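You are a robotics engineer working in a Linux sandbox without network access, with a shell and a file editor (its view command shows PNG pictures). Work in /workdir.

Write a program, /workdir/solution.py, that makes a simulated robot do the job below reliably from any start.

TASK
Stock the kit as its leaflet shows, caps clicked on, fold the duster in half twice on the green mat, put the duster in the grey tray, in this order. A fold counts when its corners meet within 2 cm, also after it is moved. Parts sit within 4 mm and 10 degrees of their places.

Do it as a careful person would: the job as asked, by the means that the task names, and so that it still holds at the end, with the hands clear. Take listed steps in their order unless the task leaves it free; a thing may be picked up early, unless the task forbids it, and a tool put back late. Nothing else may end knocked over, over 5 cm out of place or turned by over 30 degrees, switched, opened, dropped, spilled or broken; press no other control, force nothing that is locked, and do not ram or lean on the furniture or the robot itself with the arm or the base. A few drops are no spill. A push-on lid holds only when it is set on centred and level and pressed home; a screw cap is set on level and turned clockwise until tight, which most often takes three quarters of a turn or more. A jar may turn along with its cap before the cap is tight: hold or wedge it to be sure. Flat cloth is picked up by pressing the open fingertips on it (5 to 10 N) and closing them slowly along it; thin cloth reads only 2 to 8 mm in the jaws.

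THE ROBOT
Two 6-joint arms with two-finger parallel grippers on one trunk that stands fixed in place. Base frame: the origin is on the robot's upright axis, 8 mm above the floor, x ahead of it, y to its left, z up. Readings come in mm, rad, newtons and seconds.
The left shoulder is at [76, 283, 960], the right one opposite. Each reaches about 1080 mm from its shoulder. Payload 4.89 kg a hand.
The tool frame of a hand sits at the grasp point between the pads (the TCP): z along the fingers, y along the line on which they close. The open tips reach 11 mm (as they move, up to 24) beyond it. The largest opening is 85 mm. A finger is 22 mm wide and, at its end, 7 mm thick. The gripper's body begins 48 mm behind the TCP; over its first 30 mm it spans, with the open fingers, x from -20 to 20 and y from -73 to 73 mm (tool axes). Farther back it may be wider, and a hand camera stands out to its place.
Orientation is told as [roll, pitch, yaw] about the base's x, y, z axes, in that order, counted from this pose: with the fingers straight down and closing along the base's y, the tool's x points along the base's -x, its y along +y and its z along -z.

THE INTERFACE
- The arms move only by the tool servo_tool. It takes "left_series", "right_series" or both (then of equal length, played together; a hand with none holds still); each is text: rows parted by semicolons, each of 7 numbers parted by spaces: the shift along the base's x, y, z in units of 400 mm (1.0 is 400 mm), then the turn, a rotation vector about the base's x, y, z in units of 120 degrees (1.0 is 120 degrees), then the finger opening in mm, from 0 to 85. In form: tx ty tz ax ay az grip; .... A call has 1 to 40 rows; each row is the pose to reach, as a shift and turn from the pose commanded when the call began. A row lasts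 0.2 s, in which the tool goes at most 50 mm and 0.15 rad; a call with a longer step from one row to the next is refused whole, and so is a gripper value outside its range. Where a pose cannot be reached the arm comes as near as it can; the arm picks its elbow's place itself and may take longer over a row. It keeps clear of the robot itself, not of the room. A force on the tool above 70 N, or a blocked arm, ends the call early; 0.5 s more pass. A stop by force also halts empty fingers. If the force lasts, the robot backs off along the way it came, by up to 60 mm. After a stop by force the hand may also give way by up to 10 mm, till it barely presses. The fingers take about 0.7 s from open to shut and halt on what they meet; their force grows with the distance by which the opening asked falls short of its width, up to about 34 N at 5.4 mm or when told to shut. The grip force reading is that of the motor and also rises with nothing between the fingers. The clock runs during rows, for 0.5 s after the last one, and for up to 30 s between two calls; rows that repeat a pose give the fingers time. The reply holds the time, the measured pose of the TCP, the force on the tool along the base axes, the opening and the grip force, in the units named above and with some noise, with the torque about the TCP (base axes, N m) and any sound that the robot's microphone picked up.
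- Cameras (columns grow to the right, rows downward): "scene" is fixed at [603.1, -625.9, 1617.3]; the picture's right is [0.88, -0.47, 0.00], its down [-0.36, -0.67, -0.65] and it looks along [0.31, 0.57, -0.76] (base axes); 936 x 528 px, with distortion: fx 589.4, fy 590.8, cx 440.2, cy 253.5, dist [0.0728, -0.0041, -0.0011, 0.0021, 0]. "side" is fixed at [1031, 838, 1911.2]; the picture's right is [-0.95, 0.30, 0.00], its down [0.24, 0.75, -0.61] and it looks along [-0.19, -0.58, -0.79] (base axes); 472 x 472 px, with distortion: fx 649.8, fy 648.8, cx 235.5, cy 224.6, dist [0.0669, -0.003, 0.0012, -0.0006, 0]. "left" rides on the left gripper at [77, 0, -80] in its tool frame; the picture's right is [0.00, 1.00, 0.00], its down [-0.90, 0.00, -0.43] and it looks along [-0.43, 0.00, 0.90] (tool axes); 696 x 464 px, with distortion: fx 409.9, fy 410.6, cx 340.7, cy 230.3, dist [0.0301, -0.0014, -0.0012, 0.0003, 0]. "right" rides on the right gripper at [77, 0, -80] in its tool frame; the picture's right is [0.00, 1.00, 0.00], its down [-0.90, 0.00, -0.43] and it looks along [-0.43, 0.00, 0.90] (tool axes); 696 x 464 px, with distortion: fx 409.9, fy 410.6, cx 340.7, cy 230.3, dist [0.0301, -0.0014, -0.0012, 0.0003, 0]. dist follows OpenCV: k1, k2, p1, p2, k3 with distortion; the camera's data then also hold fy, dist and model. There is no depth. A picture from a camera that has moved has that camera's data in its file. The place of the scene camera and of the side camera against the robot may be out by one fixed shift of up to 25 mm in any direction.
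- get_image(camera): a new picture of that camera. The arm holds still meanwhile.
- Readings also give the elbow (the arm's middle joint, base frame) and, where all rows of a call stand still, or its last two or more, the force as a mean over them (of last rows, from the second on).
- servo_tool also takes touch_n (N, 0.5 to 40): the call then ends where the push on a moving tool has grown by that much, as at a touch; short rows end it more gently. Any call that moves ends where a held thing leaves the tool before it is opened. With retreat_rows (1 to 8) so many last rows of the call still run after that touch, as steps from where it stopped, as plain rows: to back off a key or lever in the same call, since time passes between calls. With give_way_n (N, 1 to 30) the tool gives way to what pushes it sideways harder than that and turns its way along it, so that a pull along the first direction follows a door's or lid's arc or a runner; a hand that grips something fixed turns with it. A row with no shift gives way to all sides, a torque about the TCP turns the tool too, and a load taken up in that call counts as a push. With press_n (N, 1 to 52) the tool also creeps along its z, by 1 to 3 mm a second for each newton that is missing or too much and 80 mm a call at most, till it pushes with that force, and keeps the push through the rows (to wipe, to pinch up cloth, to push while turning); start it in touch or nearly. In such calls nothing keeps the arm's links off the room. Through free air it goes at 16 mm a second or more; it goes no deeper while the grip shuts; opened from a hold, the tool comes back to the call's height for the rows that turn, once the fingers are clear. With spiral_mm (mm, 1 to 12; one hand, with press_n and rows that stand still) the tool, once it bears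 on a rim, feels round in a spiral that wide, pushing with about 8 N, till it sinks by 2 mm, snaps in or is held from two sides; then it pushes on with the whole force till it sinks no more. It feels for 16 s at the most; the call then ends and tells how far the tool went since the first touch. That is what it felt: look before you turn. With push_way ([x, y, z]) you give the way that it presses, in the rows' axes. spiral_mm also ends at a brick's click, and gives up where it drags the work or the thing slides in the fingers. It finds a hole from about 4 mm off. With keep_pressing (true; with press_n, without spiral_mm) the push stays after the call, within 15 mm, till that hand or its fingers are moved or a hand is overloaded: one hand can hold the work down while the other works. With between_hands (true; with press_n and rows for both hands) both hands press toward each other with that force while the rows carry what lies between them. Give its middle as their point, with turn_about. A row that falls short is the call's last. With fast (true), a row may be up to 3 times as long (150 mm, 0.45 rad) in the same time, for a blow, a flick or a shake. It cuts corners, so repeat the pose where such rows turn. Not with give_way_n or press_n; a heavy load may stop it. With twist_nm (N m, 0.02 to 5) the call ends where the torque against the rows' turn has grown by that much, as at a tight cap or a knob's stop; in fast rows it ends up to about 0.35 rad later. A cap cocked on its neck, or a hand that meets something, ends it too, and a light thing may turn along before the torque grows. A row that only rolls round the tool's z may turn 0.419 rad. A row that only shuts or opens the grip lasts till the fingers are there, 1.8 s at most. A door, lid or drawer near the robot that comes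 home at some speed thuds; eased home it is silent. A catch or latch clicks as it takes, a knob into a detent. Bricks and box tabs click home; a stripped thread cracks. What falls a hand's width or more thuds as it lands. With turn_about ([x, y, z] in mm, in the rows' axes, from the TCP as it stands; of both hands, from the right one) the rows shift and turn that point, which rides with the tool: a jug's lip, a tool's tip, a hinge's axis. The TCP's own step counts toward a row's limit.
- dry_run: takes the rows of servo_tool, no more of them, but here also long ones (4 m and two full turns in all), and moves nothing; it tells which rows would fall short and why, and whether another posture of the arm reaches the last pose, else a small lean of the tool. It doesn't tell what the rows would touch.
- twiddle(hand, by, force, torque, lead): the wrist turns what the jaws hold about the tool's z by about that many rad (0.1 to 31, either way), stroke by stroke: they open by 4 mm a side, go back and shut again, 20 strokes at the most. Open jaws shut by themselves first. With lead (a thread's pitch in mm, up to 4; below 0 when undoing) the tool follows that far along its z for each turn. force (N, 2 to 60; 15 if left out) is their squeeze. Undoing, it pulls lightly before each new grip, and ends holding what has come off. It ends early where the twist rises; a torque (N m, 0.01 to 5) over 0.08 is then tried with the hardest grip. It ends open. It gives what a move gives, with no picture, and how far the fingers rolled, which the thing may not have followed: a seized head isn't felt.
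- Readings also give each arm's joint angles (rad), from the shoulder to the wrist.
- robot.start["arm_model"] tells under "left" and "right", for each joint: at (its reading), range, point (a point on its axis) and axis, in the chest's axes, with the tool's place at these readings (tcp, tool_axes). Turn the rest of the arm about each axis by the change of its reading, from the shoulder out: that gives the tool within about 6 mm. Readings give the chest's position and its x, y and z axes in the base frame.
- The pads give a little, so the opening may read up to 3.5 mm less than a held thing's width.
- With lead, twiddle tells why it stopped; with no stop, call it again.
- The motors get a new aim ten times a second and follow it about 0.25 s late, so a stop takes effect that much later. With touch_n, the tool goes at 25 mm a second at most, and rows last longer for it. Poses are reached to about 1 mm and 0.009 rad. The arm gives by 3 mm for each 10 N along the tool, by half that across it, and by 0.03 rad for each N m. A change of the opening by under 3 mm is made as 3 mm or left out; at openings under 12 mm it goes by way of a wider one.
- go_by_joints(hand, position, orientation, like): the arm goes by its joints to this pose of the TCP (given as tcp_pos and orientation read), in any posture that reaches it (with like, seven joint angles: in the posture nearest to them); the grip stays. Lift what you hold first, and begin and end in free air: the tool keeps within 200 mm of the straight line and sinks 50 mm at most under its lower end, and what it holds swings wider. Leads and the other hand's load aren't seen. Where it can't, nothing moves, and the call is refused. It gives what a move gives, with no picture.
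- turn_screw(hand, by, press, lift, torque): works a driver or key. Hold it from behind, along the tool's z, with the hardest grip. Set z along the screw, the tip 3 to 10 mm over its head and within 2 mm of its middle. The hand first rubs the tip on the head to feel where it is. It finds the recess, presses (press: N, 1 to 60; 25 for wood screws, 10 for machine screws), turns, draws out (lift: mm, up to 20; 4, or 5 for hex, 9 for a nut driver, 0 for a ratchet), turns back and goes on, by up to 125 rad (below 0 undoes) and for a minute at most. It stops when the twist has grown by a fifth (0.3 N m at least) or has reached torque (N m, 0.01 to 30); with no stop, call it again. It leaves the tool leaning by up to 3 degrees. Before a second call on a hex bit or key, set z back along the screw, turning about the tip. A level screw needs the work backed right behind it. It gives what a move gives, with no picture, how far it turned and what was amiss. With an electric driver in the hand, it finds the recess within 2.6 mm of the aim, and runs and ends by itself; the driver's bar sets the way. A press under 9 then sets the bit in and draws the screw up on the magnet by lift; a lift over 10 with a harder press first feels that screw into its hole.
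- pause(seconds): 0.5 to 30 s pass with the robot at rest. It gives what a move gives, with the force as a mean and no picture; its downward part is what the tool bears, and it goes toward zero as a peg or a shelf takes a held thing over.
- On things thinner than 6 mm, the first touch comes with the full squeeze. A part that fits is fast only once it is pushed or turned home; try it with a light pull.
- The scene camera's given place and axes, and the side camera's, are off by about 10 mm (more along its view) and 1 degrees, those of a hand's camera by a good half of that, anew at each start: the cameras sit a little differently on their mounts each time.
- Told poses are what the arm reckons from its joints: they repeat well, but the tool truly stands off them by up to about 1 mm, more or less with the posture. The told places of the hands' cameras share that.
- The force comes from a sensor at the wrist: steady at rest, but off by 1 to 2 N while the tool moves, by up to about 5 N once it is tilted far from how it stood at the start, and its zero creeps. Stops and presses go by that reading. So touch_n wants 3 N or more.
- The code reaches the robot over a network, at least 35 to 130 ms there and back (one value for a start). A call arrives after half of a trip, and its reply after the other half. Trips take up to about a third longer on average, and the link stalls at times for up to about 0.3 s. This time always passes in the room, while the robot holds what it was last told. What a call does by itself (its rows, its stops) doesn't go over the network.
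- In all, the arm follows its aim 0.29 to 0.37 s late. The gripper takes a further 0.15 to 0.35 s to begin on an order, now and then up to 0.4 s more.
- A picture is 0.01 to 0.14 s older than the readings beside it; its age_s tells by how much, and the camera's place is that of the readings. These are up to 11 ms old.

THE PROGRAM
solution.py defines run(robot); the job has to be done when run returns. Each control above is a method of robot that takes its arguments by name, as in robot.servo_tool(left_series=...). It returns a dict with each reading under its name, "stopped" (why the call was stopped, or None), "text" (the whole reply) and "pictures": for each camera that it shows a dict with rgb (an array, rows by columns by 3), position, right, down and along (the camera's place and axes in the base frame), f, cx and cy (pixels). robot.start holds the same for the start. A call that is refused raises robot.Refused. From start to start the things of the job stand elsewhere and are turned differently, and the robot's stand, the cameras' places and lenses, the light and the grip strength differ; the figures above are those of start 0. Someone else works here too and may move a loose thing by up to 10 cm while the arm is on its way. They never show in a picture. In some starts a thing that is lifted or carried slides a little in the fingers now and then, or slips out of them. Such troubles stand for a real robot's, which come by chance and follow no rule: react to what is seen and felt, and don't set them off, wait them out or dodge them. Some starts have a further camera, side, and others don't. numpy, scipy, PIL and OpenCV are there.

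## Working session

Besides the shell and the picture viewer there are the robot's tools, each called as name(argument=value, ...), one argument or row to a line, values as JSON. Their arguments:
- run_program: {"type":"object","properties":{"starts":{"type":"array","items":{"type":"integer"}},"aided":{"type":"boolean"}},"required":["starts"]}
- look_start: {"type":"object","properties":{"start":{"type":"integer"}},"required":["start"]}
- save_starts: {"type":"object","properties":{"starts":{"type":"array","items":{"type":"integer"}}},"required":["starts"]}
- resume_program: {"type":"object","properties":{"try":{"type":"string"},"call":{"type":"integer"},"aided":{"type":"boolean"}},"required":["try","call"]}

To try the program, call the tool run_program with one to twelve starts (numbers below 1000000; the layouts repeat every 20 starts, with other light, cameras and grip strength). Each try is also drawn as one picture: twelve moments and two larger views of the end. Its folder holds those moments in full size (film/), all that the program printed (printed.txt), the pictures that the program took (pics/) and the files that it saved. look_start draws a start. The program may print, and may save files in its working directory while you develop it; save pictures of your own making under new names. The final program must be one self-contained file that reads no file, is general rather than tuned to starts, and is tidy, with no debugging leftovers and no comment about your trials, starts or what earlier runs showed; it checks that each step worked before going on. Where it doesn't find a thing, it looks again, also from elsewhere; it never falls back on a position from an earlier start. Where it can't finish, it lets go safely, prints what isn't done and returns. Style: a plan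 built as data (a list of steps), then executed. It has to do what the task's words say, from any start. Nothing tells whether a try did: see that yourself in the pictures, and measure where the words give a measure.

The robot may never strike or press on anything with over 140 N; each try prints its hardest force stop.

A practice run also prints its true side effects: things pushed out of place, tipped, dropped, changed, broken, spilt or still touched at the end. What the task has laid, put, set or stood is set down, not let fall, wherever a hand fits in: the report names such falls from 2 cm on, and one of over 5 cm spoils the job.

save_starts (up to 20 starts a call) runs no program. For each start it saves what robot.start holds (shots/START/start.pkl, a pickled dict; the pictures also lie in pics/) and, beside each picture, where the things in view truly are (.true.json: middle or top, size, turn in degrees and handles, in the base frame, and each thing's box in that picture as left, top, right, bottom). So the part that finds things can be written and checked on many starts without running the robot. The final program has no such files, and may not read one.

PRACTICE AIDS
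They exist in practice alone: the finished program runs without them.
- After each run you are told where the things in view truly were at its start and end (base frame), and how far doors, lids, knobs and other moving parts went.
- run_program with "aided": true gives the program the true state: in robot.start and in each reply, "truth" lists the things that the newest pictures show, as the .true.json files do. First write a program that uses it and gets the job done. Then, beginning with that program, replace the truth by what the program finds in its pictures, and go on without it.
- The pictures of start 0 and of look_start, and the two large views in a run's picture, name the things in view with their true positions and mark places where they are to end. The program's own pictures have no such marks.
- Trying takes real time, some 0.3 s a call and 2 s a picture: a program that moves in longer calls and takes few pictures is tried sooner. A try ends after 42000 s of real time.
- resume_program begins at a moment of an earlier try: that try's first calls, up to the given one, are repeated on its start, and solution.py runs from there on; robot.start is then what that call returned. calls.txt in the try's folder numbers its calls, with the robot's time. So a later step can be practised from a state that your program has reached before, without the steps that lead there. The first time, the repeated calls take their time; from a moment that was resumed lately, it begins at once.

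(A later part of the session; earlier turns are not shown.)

```bash
cd /workdir; cat src/70_cloth*
```

```text
# -------------------------------------------------------------------------------- the duster

MAT_SEARCH = [(60, -360), (60, -620), (-150, -360), (300, -420)]
MAT_MARGIN, SIDE_PLAY, CORNER_PLAY = 10, 35, 20
LANE = -10
CLOTH_IN_JAWS, WAD_IN_JAWS, MOST_GATHERED = 0.8, 6, 39
SIDE_INSET, FAR_INSET, PLEAT_HEIGHT = 7, 15, 17
# The strip of the lower layer that a pinch needs bare, and how far an upper one that hides it juts.
BARE_STRIP, OVERHANG = 18, 3
# How far the left wrist leans back and sideways where the hands are close together.
LEAN_AWAY, ROLL_AWAY = 0.38, 0.55
# The way (ahead, up) on which a hanging duster is laid down, in shares of its hanging length.
SLOPE = np.array([(0, 1.1), (0.2, 1), (0.42, 0.83), (0.8, 0.42), (1.03, 0.2)])


def patch_corners(shots, frame, colour):
    """The near left, near right, far right and far left corner of the largest patch of a colour."""
    span = np.arange(-360, 360, 1.5)
    grid = lattice(span, span, [3])
    views = np.array([shot.at(shot.mask(colour), frame(grid)) for shot in shots])
    inside = ((views > 0.5).any(0) & ~(views < 0.5).any(0)).reshape(len(span), -1)
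    inside = opened(inside, 1)
    _, labels, stats, _ = cv2.connectedComponentsWithStats(cv2.dilate(np.uint8(inside), disc(8)))
    if stats[1:, 4].max(initial=0) < 4000:
        raise Setback(f"nothing {colour} is to be seen")
    points = grid[(inside & (labels == 1 + stats[1:, 4].argmax())).ravel()] * LEVEL
    angle = (cv2.minAreaRect(np.float32(points[:, :2]))[2] + 45) % 90 - 45
    diagonals = toward(np.radians(angle + np.array([135, 225, 315, 45])))
    return frame(points[np.argmax(points @ diagonals.T, 0)])


def sides(corners):
    """The lengths of the near, right, far and left side."""
    return norm(corners - np.roll(corners, -1, 0), axis=1)


def centred(corners):
    """The frame in the middle of four corners, with x from the near side to the far one."""
    ahead, leftward = np.array([[-1, -1, 1, 1], [1, -1, -1, 1]]) @ corners
    return Pose(corners.mean(0), turn(Z * bearing(ahead + np.cross(leftward, Z))))


def between(left, right):
    """The frame half way between two points, with y toward the left one."""
    return Pose((left + right) / 2, turn(Z * (bearing(left - right) - np.pi / 2)))


def corner_near(shot, guess, outward, sideways):
    """The duster's corner close to a guess, given the ways out across its two edges."""
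    span, ways = np.arange(-45, 46), np.array([outward, sideways])
    grid = lattice(span, span)
    pink = shot.at(shot.mask("pink"), guess + grid @ ways + 3 * Z) > 0.5
    corner = grid[opened(pink.reshape(len(span), -1), 1).ravel()].max(0, initial=span[0])
    if np.abs(corner).max() > 36:
        raise Setback("the duster's corner is not where it should be")
    return guess + corner @ ways


def notch_near(shot, guess, outward, sideways):
    """Of layered corners near a guess, the one that sticks out most across each of two edges."""
    span, ways = np.arange(-50, 50, 0.5), np.array([outward, sideways])
    grid = lattice(span, span)
    pink = shot.at(shot.mask("pink"), guess + grid @ ways + 3 * Z) > 0.5
    pink = opened(pink.reshape(len(span), -1), 2)
    bluntness = np.where(pink, cv2.GaussianBlur(np.float32(pink), (0, 0), 7), 1)
    tips = grid[(bluntness <= np.minimum(cv2.erode(bluntness, disc(8)), 0.42)).ravel()]
    if not len(tips):
        raise Setback("the duster's corner is not where it should be")
    return guess + tips[np.argmax(tips @ [[1, -1], [-1, 1]], 0)] @ ways


def edge_near(shot, guess, outward, reach=24):
    """The point of the duster's edge that is next to a guess."""
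    steps = np.arange(-30, 30, 0.25)
    band = lattice(steps, np.linspace(-reach, reach, 17)) @ [outward, np.cross(Z, outward)]
    pink = shot.at(shot.mask("pink"), guess + band + 2 * Z).reshape(len(steps), -1) > 0.5
    offset = np.median([steps[line].max(initial=steps[0]) for line in pink.T])
    if abs(offset) > 24:
        raise Setback("the duster's edge is not where it should be")
    return guess + outward * offset


def overlap_gap(shot, edge, inward):
    """How far the upper layer's edge, a step from shade to light, lies in from the lower one's."""
    steps = np.arange(1, 42, 0.25)
    band = lattice(steps, np.arange(-24, 24, 0.5)) @ [inward, np.cross(Z, inward)]
    grey = cv2.blur(shot.at(shot.rgb.mean(2), edge + band + 2 * Z).reshape(len(steps), -1), (21, 5))
    rise = np.log(grey[9:] / grey[3:-6])
    rise -= cv2.blur(rise, (1, 31))
    if not np.median(rise.max(0)) > 4.5 * np.median(np.abs(rise)):
        return -OVERHANG
    return np.median(steps[6:-3][rise.argmax(0)])


def tool_at(hand, tips, opening, hinge=None):
    """The tool's pose for a pose of the fingertips."""
    return within_reach(hand, tips + -tips.axis * tip_reach(opening), tips.p, hinge)


def shortfall(hand, place):
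    """By how much the arm is too short to set its fingertips upright on a place."""
    return wrist(hand, Pose(place + Z * tip_reach(0), DOWN))[1] - MAX_STRETCH


def homeward(hand, place):
    return unit((SHOULDER[hand] - place) * LEVEL)


def level_tips(hand, tips):
    """The fingertips' pose, leant as the arm's length calls for, with both tips equally high."""
    return Pose(tips.p, tool_at(hand, tips + 20 * Z, 40, tips.R @ Y).R)


def leant(axes, back=0.0, left=0.0):
    """The tool's axes, square with the given ones but for its wrist leaning back and left."""
    return axes @ turn(-X * left) @ turn(-Y * back) @ DOWN


def course(frame, *offsets):
    """Copies of a frame, shifted by (ahead, up) offsets."""
    return [frame + frame.R @ [ahead, 0, up] for ahead, up in offsets]


class Duster:
    """The mat and the duster as last seen, and both hands' work on it."""

    def __init__(self, rig, bench):
        self.rig, self.bench = rig, bench
        self.mat = self.mat_size = self.corners = self.size = None
        self.grips = {}

    def overview(self, frame, offsets, distance, tilt=0.1):
        """Pictures from above some points along a frame's x."""
        shots = []
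        for target in frame(np.outer(offsets, X)):
            side = bearing(frame.R @ X) - bearing(target - SHOULDER["right"])
            self.rig.opening["right"] = OPEN
            self.rig.go("right", self.rig.view_pose("right", target, distance, tilt, side))
            shots.append(self.rig.look("right"))
        return shots

    def find(self):
        """Finds the mat, beside the kit or farther off, and the duster that lies open on it."""
        self.rig.park("left")
        for frame in [self.bench.kit + self.bench.kit.R @ [x, y, 0] for x, y in MAT_SEARCH]:
            with suppress(Setback):
                for _ in range(3):
                    shots = self.overview(frame, (-125, 115), 450)
                    mat, aim = patch_corners(shots, frame, "green"), frame.p
                    frame = centred(mat)
                    if norm(frame.p - aim) < 25:
                        self.corners = patch_corners(shots, frame, "pink")
                        self.mat, self.mat_size = frame, sides(mat).mean()
                        self.size = np.sort(sides(self.corners))[2:].mean()
                        return
        raise Setback("the duster is not to be seen on the mat")

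    def inspect(self, frame, spread=70, distance=380):
        self.rig.park("left")
        shots = self.overview(frame, (-spread, spread), distance)
        self.corners = patch_corners(shots, frame, "pink")

    def expect(self, shares, state):
        """Checks that the duster's sides, from the near one on, are those shares of its size."""
        errors = sides(self.corners)[:len(shares)] - self.size * np.array(shares)
        if np.abs(errors).max() > SIDE_PLAY:
            raise Setback(f"the duster does not lie {state}")

    def move(self, ways, step=45):
        """Takes the fingertips of one or both hands through their lists of poses."""
        rig = self.rig
        paths = {hand: [tool_at(hand, tips, rig.opening[hand]) for tips in way]
                 for hand, way in ways.items()}
        stopped = rig.follow(paths, step)
        if stopped or max(norm(rig.pose(hand).p - paths[hand][-1].p) for hand in ways) > 15:
            raise Setback(f"a hand was held up: {rig.reply['stopped']}")

    def look_from(self, hand, tips):
        self.move({hand: [tips]})
        return self.rig.look(hand)

    def rub(self, hand, openings, drift, force):
        """Sets the fingertips on the cloth and goes through the openings, drifting meanwhile."""
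        self.rig.shift(hand, -25 * Z, touch_n=4)
        done = np.cumsum([0, *np.maximum(np.abs(np.diff(openings)), 1)])
        rows = [(drift * share, 0 * Z, gap)
                for share, gap in np.pad([done / done[-1], openings], [(0,), (2,)], "edge").T]
        if self.rig.send({hand: rows}, press_n=force, push_way=[0, 0, -1]):
            self.rig.press(hand, force, 3)

    def stroke(self, hand, spot, drift):
        """Slides the cloth that lies uppermost at a spot."""
        self.rig.opening[hand] = 14
        self.move({hand: [spot + 50 * Z, spot + 18 * Z]})
        self.rub(hand, [14] * 7, drift, 4)
        self.rig.shift(hand, 40 * Z)

    def pinch(self, hand, tips, inward, sweep=0, squeezes=3):
        """Pinches up cloth, farther in at each try; gives the fingertips' pose that holds it."""
        rig, opening = self.rig, self.rig.opening[hand]
        for force in (7, 9, 10):
            self.move({hand: [tips + 16 * Z]})
            self.rub(hand, [*np.arange(opening, 11, -4), 0], sweep * inward, force)
            for _ in range(squeezes):
                if rig.width(hand) > WAD_IN_JAWS:
                    rig.send({hand: [(10 * Z, 0 * Z, gap) for gap in (0, 0, 15)]})
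                    self.rub(hand, [15, 0], 0 * Z, force)
            if rig.width(hand) > CLOTH_IN_JAWS:
                return tips + sweep * inward
            rig.shift(hand, 25 * Z)
            rig.grip(hand, opening)
            tips += 4 * inward
        raise Setback(f"the {hand} hand gets no hold of the duster")

    def couple(self, left, right, span=None):
        """Ties both hands, span apart or just taut, to a frame between them with y to the left."""
        frame = between(left.p, right.p)
        span = span or norm(left.p - right.p) + 2
        self.grips = {hand: Pose(SIDE[hand] * span / 2 * Y, frame.R.T @ tips.R)
                      for hand, tips in zip(HANDS, (left, right))}
        return frame

    def carry(self, frames, step):
        self.move({hand: [frame @ self.grips[hand] for frame in frames] for hand in HANDS}, step)
        if min(map(self.rig.width, HANDS)) < CLOTH_IN_JAWS:
            raise Setback("the duster has slipped out")

    def leave(self, frame, opening):
        """Opens both hands, then lifts and parts them."""
        self.rig.opening = dict.fromkeys(HANDS, opening)
        way = [(0, 0)] * 3 + [(0, 70), (50, 150)]
        self.move({hand: [frame @ (grip + [0, SIDE[hand] * apart, up]) for apart, up in way]
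                   for hand, grip in self.grips.items()}, 30)

    def lay_double(self, spine, end, run_up):
        """Lifts the spine till both halves hang, lays them down behind it and draws them taut."""
        hang = self.size / 2 - PLEAT_HEIGHT
        start = end + end.R @ X * -(hang + run_up)
        self.carry([spine + Z * 50, spine + Z * (hang + 20), start + Z * (hang + 20)], 12)
        self.rig.pause(1)
        self.carry([*course(start, *hang * SLOPE), *course(end, (-20, 24), (0, 12))], 10)

    def draw_near(self):
        """Slides the open duster by a corner till the left hand can stand upright on its side."""
        for _ in range(3):
            lack = shortfall("left", self.corners[::3].mean(0))
            if lack < 0:
                return
            corner = Pose(self.corners[0], centred(self.corners).R)
            spot = corner @ Pose(np.array([45, -30, 20]), DOWN)
            self.rig.park("right")
            self.rig.opening["left"] = 20
            self.move({"left": [spot + 100 * Z, spot]})
            self.rub("left", [20] * 15, (1.2 * lack + 15) * homeward("left", spot.p), 5)
            self.inspect(self.mat, 120, 450)

    def check_unmoved(self):
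        """Looks at the open duster's left side once more, with the hand that is to take it."""
        (ahead, leftward, _), ends = centred(self.corners).R.T, self.corners[::3]
        self.rig.opening["left"] = 40
        above = Pose(ends.mean(0) + 170 * Z, turn(Z * bearing(-leftward)) @ DOWN)
        shot = self.look_from("left", above)
        seen = [corner_near(shot, end, leftward, way) for end, way in zip(ends, (-ahead, ahead))]
        if norm((seen - ends).mean(0)) > 15:
            raise Setback("the duster has been moved")

    def take_side(self, hand):
        """Pinches the open duster half way along that hand's side."""
        ahead, leftward, _ = centred(self.corners).R.T
        middle = (self.corners + self.corners[::-1])[HANDS.index(hand)] / 2 + 1.5 * ahead
        self.rig.opening[hand], outward = 40, SIDE[hand] * leftward
        inset = Pose(-SIDE_INSET * outward, turn(Z * bearing(-outward)) @ DOWN)
        shot = self.look_from(hand, inset + middle + (80 * Z - 5 * outward))
        spot = level_tips(hand, inset + edge_near(shot, middle, outward))
        return self.pinch(hand, spot, -outward)

    def check_pleat(self, tips):
        """Sees that the left hand has gathered one pleat only; if not, smooths that side again."""
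        ahead, leftward, _ = centred(self.corners).R.T
        shots = self.overview(Pose(tips.p, turn(Z * bearing(leftward))), [0], 460, 0.7)
        corners = patch_corners(shots, self.mat, "pink")
        gathered = self.size - sides(corners)[3]
        if gathered > MOST_GATHERED:
            self.rig.park("right")
            self.rig.send({"left": [(12 * Z, 0 * Z, gap) for gap in (0, 0, 40)]})
            self.rig.shift("left", 40 * Z)
            for corner, way in zip(corners[::3], (-ahead, ahead)):
                spot = Pose(corner - 60 * way - 25 * leftward, tips.R)
                self.stroke("left", spot, way * (gathered / 2 + 3))
            raise Setback("the left hand has gathered too much of the duster")

    def fold_once(self):
        """Lifts the duster by its middle and lays it down double, its open side near."""
        self.expect([1, 1], "spread out")
        self.draw_near()
        self.check_unmoved()
        border = self.mat_size / 2 - MAT_MARGIN
        open_side = self.mat + self.mat.R @ [-border, border - self.size / 2, 0]
        lack = max(shortfall("left", open_side.p) + 10, 0)
        open_side += self.mat.R @ [-min(lack, 45), min(lack / 2, 14), 0]
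        end, = course(open_side, (self.size / 2 - PLEAT_HEIGHT, 0))
        left = self.take_side("left")
        self.check_pleat(left)
        spine = self.couple(left, self.take_side("right"), self.size - 2 * SIDE_INSET)
        self.lay_double(spine, end, 45)
        self.leave(*course(end, (6, 15)), 26)
        self.inspect(*course(end, (-self.size / 5, 0)))
        self.expect([1, 0.5] * 2, "folded in half")

    def take_open_side(self, middle, axes):
        """Strokes the upper layer back at the middle of the open side and pinches the lower one."""
        rig, (ahead, leftward, _) = self.rig, axes.T
        for attempt in range(6):
            rig.opening["left"] = 36
            shot = self.look_from("left", Pose(middle + 40 * ahead + 60 * Z, leant(axes, -0.15)))
            edge = between(*(edge_near(shot, middle + y * leftward, -ahead, 9) for y in (15, -15)))
            middle, gap = edge.p, overlap_gap(shot, edge.p, ahead)
            if not -4 - attempt < gap - BARE_STRIP < 2 + attempt / 2:
                self.move({"left": [level_tips("left", Pose(edge([50, 0, 20]), leant(edge.R)))]})
                self.rub("left", [36] * 7, (BARE_STRIP - gap) * ahead, 4)
            else:
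                spot = Pose(middle + min(gap - BARE_STRIP, 2) * ahead, leant(edge.R))
                tips = self.pinch("left", level_tips("left", spot), ahead)
                shot = self.look_from("left", tips + (40 * Z + 6 * ahead))
                if not np.any(shot.at(shot.mask("pink"), edge(lattice([7], [-25, 25], [0]))) > 0.5):
                    return tips.p
                self.move({"left": [tips + 10 * Z]})
                self.rub("left", [0, *range(12, 41, 4)], 0 * Z, 4)
            rig.shift("left", 25 * Z)
        raise Setback("the left hand gets no hold of the lower layer")

    def take_middle(self):
        """Pinches both layers of the once folded duster half way along its two long sides."""
        rig, side = self.rig, between(*self.corners[:2])
        axes, ahead = side.R, side.R @ X
        far = side(X * sides(self.corners)[1::2].mean())
        rig.park("right")
        near = self.take_open_side(side.p, axes)
        aside = level_tips("left", Pose(near, leant(axes, LEAN_AWAY))).R
        self.move({"left": [Pose(near + 7 * Z, aside)]})
        rig.opening["right"] = 36
        shot = self.look_from("right", Pose(far + 40 * ahead + 70 * Z, leant(axes)))
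        spot = Pose(edge_near(shot, far, ahead) - FAR_INSET * ahead, leant(axes))
        right = self.pinch("right", spot, -ahead, squeezes=0)
        left = Pose(near, turn(-ahead * ROLL_AWAY) @ aside)
        return self.couple(left, right, norm(near - right.p) + 7)

    def fold_again(self):
        """Lifts the duster by its middle and lays it down double, its spine toward the tray."""
        self.expect([1, 0.5] * 2, "folded in half")
        border = self.mat_size / 2 - MAT_MARGIN
        lane = np.clip(self.mat.inverse(self.bench.kit.p)[0] + LANE, self.size / 4 - border, 0)
        end = self.mat @ Pose(np.array([lane, border - 33, 0]), turn(Z * np.pi / 2))
        self.lay_double(self.take_middle(), end, 75)
        self.grips["left"] = self.grips["left"].turned(-Y * ROLL_AWAY, 0 * Z)
        self.carry(course(end, (0, 12)), 10)
        self.leave(*course(end, (6, 15)), 26)
        self.inspect(Pose(end(X * -self.size / 5), self.mat.R))
        self.expect([0.5] * 4, "folded twice")
        self.square_up(0)

    def take_spine(self):
        """Sweeps the spine of the twice folded duster up into both hands."""
        tips, axes = {}, centred(self.corners).R
        ahead, leftward, _ = axes.T
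        inset = Pose(-7 * leftward, leant(axes, 0, 0.3))
        for hand, corner, depth, lean in (("left", self.corners[0], 24, (LEAN_AWAY, 0.35)),
                                          ("right", self.corners[3], 22, (0, -0.1))):
            self.rig.opening[hand], outward = 28, -SIDE[hand] * ahead
            shot = self.look_from(hand, inset + corner + 25 * ahead + 80 * Z)
            corner = corner_near(shot, corner, leftward, outward)
            edge = edge_near(shot, corner - depth * outward, leftward)
            held = self.pinch(hand, inset + edge, -leftward, sweep=14, squeezes=0)
            tips[hand] = Pose(held.p, leant(axes, *lean))
            self.move({hand: [tips[hand] + 8 * Z]})
        return self.couple(**tips)

    def stow(self):
        """Draws the folded duster by its spine over the tray's rim and lays it down inside."""
        self.expect([0.5] * 4, "folded twice")
        if not self.lies_within(self.mat, self.mat_size):
            raise Setback("the duster does not lie on the mat")
        self.rig.park("right")
        self.bench.review()
        self.rig.park("left")
        lane = self.bench.kit @ Pose(np.array([LANE, 0, TRAY_FLOOR]), turn(Z * np.pi / 2))
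        self.carry([*course(self.take_spine(), (15, 25)),
                    *course(lane, (-130, 55), (-50, 55), (25, 30), (52, 14))], 12)
        self.leave(*course(lane, (60, 17)), 30)
        self.inspect(self.bench.kit)
        self.expect([0.5] * 4, "folded twice")
        if not self.lies_within(self.bench.kit, TRAY_SIZE):
            raise Setback("the duster does not lie in the tray")
        self.square_up(TRAY_FLOOR)

    def square_up(self, floor):
        """Makes sure that the four corners meet, stroking the top layer onto the rest if not."""
        axes, order, before = centred(self.corners).R, 1, np.inf
        (ahead, leftward, _), corner = axes.T, self.corners[1] + Z * floor
        self.rig.opening["right"] = 14
        for _ in range(5):
            shot = self.look_from("right", Pose(corner + 60 * ahead + 70 * Z, leant(axes, -0.15)))
            tips = notch_near(shot, corner, -ahead, -leftward)
            gap = norm(tips[1] - tips[0])
            if gap < CORNER_PLAY - 2:
                return
            order, before = -order if gap > before + 4 else order, gap
            top, rest = tips[::order]
            spot = Pose(top + 32 * (ahead + leftward), leant(axes))
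            self.stroke("right", spot, (gap - 5) * unit(rest - top))
        raise Setback("the duster's corners do not meet")

    def lies_within(self, frame, size):
        return np.abs(frame.inverse(self.corners)).max() < size / 2 + MAT_MARGIN

    def let_go(self):
        """Lowers what the hands hold, opens them and draws them clear."""
        rig = self.rig
        poses = {hand: rig.pose(hand) for hand in HANDS if self.mat and not rig.opening[hand]}
        if poses:
            rig.follow({hand: [pose + Z * min(self.mat.p[2] + 45 - pose.p[2], 0)]
                        for hand, pose in poses.items()}, 12, touch_n=6)
            rig.send(dict.fromkeys(poses, [(0 * Z, 0 * Z, 40)]))
        rig.withdraw()

    def recover(self):
        if self.mat:
            self.inspect(self.mat, 120, 450)
```

```bash
cd /workdir/dev; cat b.sh; cat c_common.py full.py; ls /workdir; ls /workdir/runs 2>/dev/null | tail -5
```

```text
#!/bin/bash
cd /workdir; if [ -z "$1" ]; then cat src/*.py > solution.py; else cat src/*.py dev/tail_common.py "${@/#/dev/}" > solution.py; fi; python3 -m py_compile solution.py; wc -l solution.py
def dtruth(d):
    L=tfind(G['T'],'duster')
    if not L: return 'no truth'
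    t=L[0]; C=d.mat.inverse(np.array(t['own_corners'])); K=d.mat.inverse(np.array(t['corners']))
    D=norm(C[:,None]-C,axis=2); own=d.mat.inverse(d.corners)
    err=[(o-K[norm(K-o,axis=1).argmin()])[:2].round().astype(int).tolist() for o in own]
    return f"own {C.round().astype(int).tolist()} f1 {D[0,3]:.0f} {D[1,2]:.0f} all {D.max():.0f} top {t['top_z']-d.mat.p[2]:.0f} open {t['lies_open']} sides {sides(d.corners).round().astype(int).tolist()} err {err}".replace(', ',',')
@after(Duster,'find')
def _(r,d): m=tfind(G['T'],'green mat'); log('find',G['n'],(d.mat.p-m[0]['top']).round(1) if m else '',round(d.mat_size),round(d.size),dtruth(d))
@after(Duster,'inspect')
def _(r,d,*a): log('insp',G['n'],dtruth(d))
@after(Duster,'pinch')
def _(r,d,hand,*a,**k): log(' pinch',G['n'],hand,d.rig.width(hand),d.mat.inverse(r.p).round())
@after(Duster,'rub')
def _(r,d,hand,gaps,*a):
    if gaps[-1]==0 and d.rig.width(hand)>6: log('  wad',G['n'],hand,d.rig.width(hand))
@after(globals(),'overlap_gap')
def _(r,*a): log('note p',r)

@after(globals(),'notch_near')
def _(r,shot,g,o,s):
    L=tfind(G['T'],'duster'); C=np.array(L[0]['own_corners']) if L else np.zeros((4,3)); W=-np.array([o,s]).T; f=lambda v:str((v@W).round().astype(int).tolist()).replace(' ','')
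    log('note N',f(r[0]-r[1]),'=%.0f='%norm(C[:,None]-C,axis=2).max(),f(C[1:]-C[0]))
@after(globals(),'corner_near')
def _(r,shot,g,o,s): log('note c%d,%d'%((r-g)@o,(r-g)@s))
_cp=Duster.check_pleat
def _cp2(d,tips):
    global patch_corners
    old=patch_corners
    def pc(*a):
        c=old(*a); L=tfind(G['T'],'duster'); C=np.array(L[0]['own_corners']) if L else np.zeros((4,3))
        log('note gath %.0f true_len %.0f'%(sides(d.corners)[3]-sides(c)[3],norm(C[0]-C[3]))); return c
    patch_corners=pc
    try: return _cp(d,tips)
    finally: patch_corners=old
Duster.check_pleat=_cp2

print=lambda *a:log('SETBACK' if 'Setb' in a[0] else 'note',G['n'],a[0].split("': ")[-1])
_run=run
def run(robot):
    robot=Recorder(robot)
    try: _run(robot); robot.get_image(camera='scene')
    except Exception: log('FAIL',G['n'],traceback.format_exc()[-600:])
    finally: robot.save()
__pycache__
dev
pics
runs
shots
solution.py
src
src_v2
src_v3
start0
v
099_start2001
100_start2005
101_start2012
102_start2002
103_start2008
```

```bash
cd /workdir/dev; cp ../solution.py clean_v4a.py; cp -r ../src ../src_v4a; ./b.sh c_common.py full.py
```

```text
1890 solution.py
```

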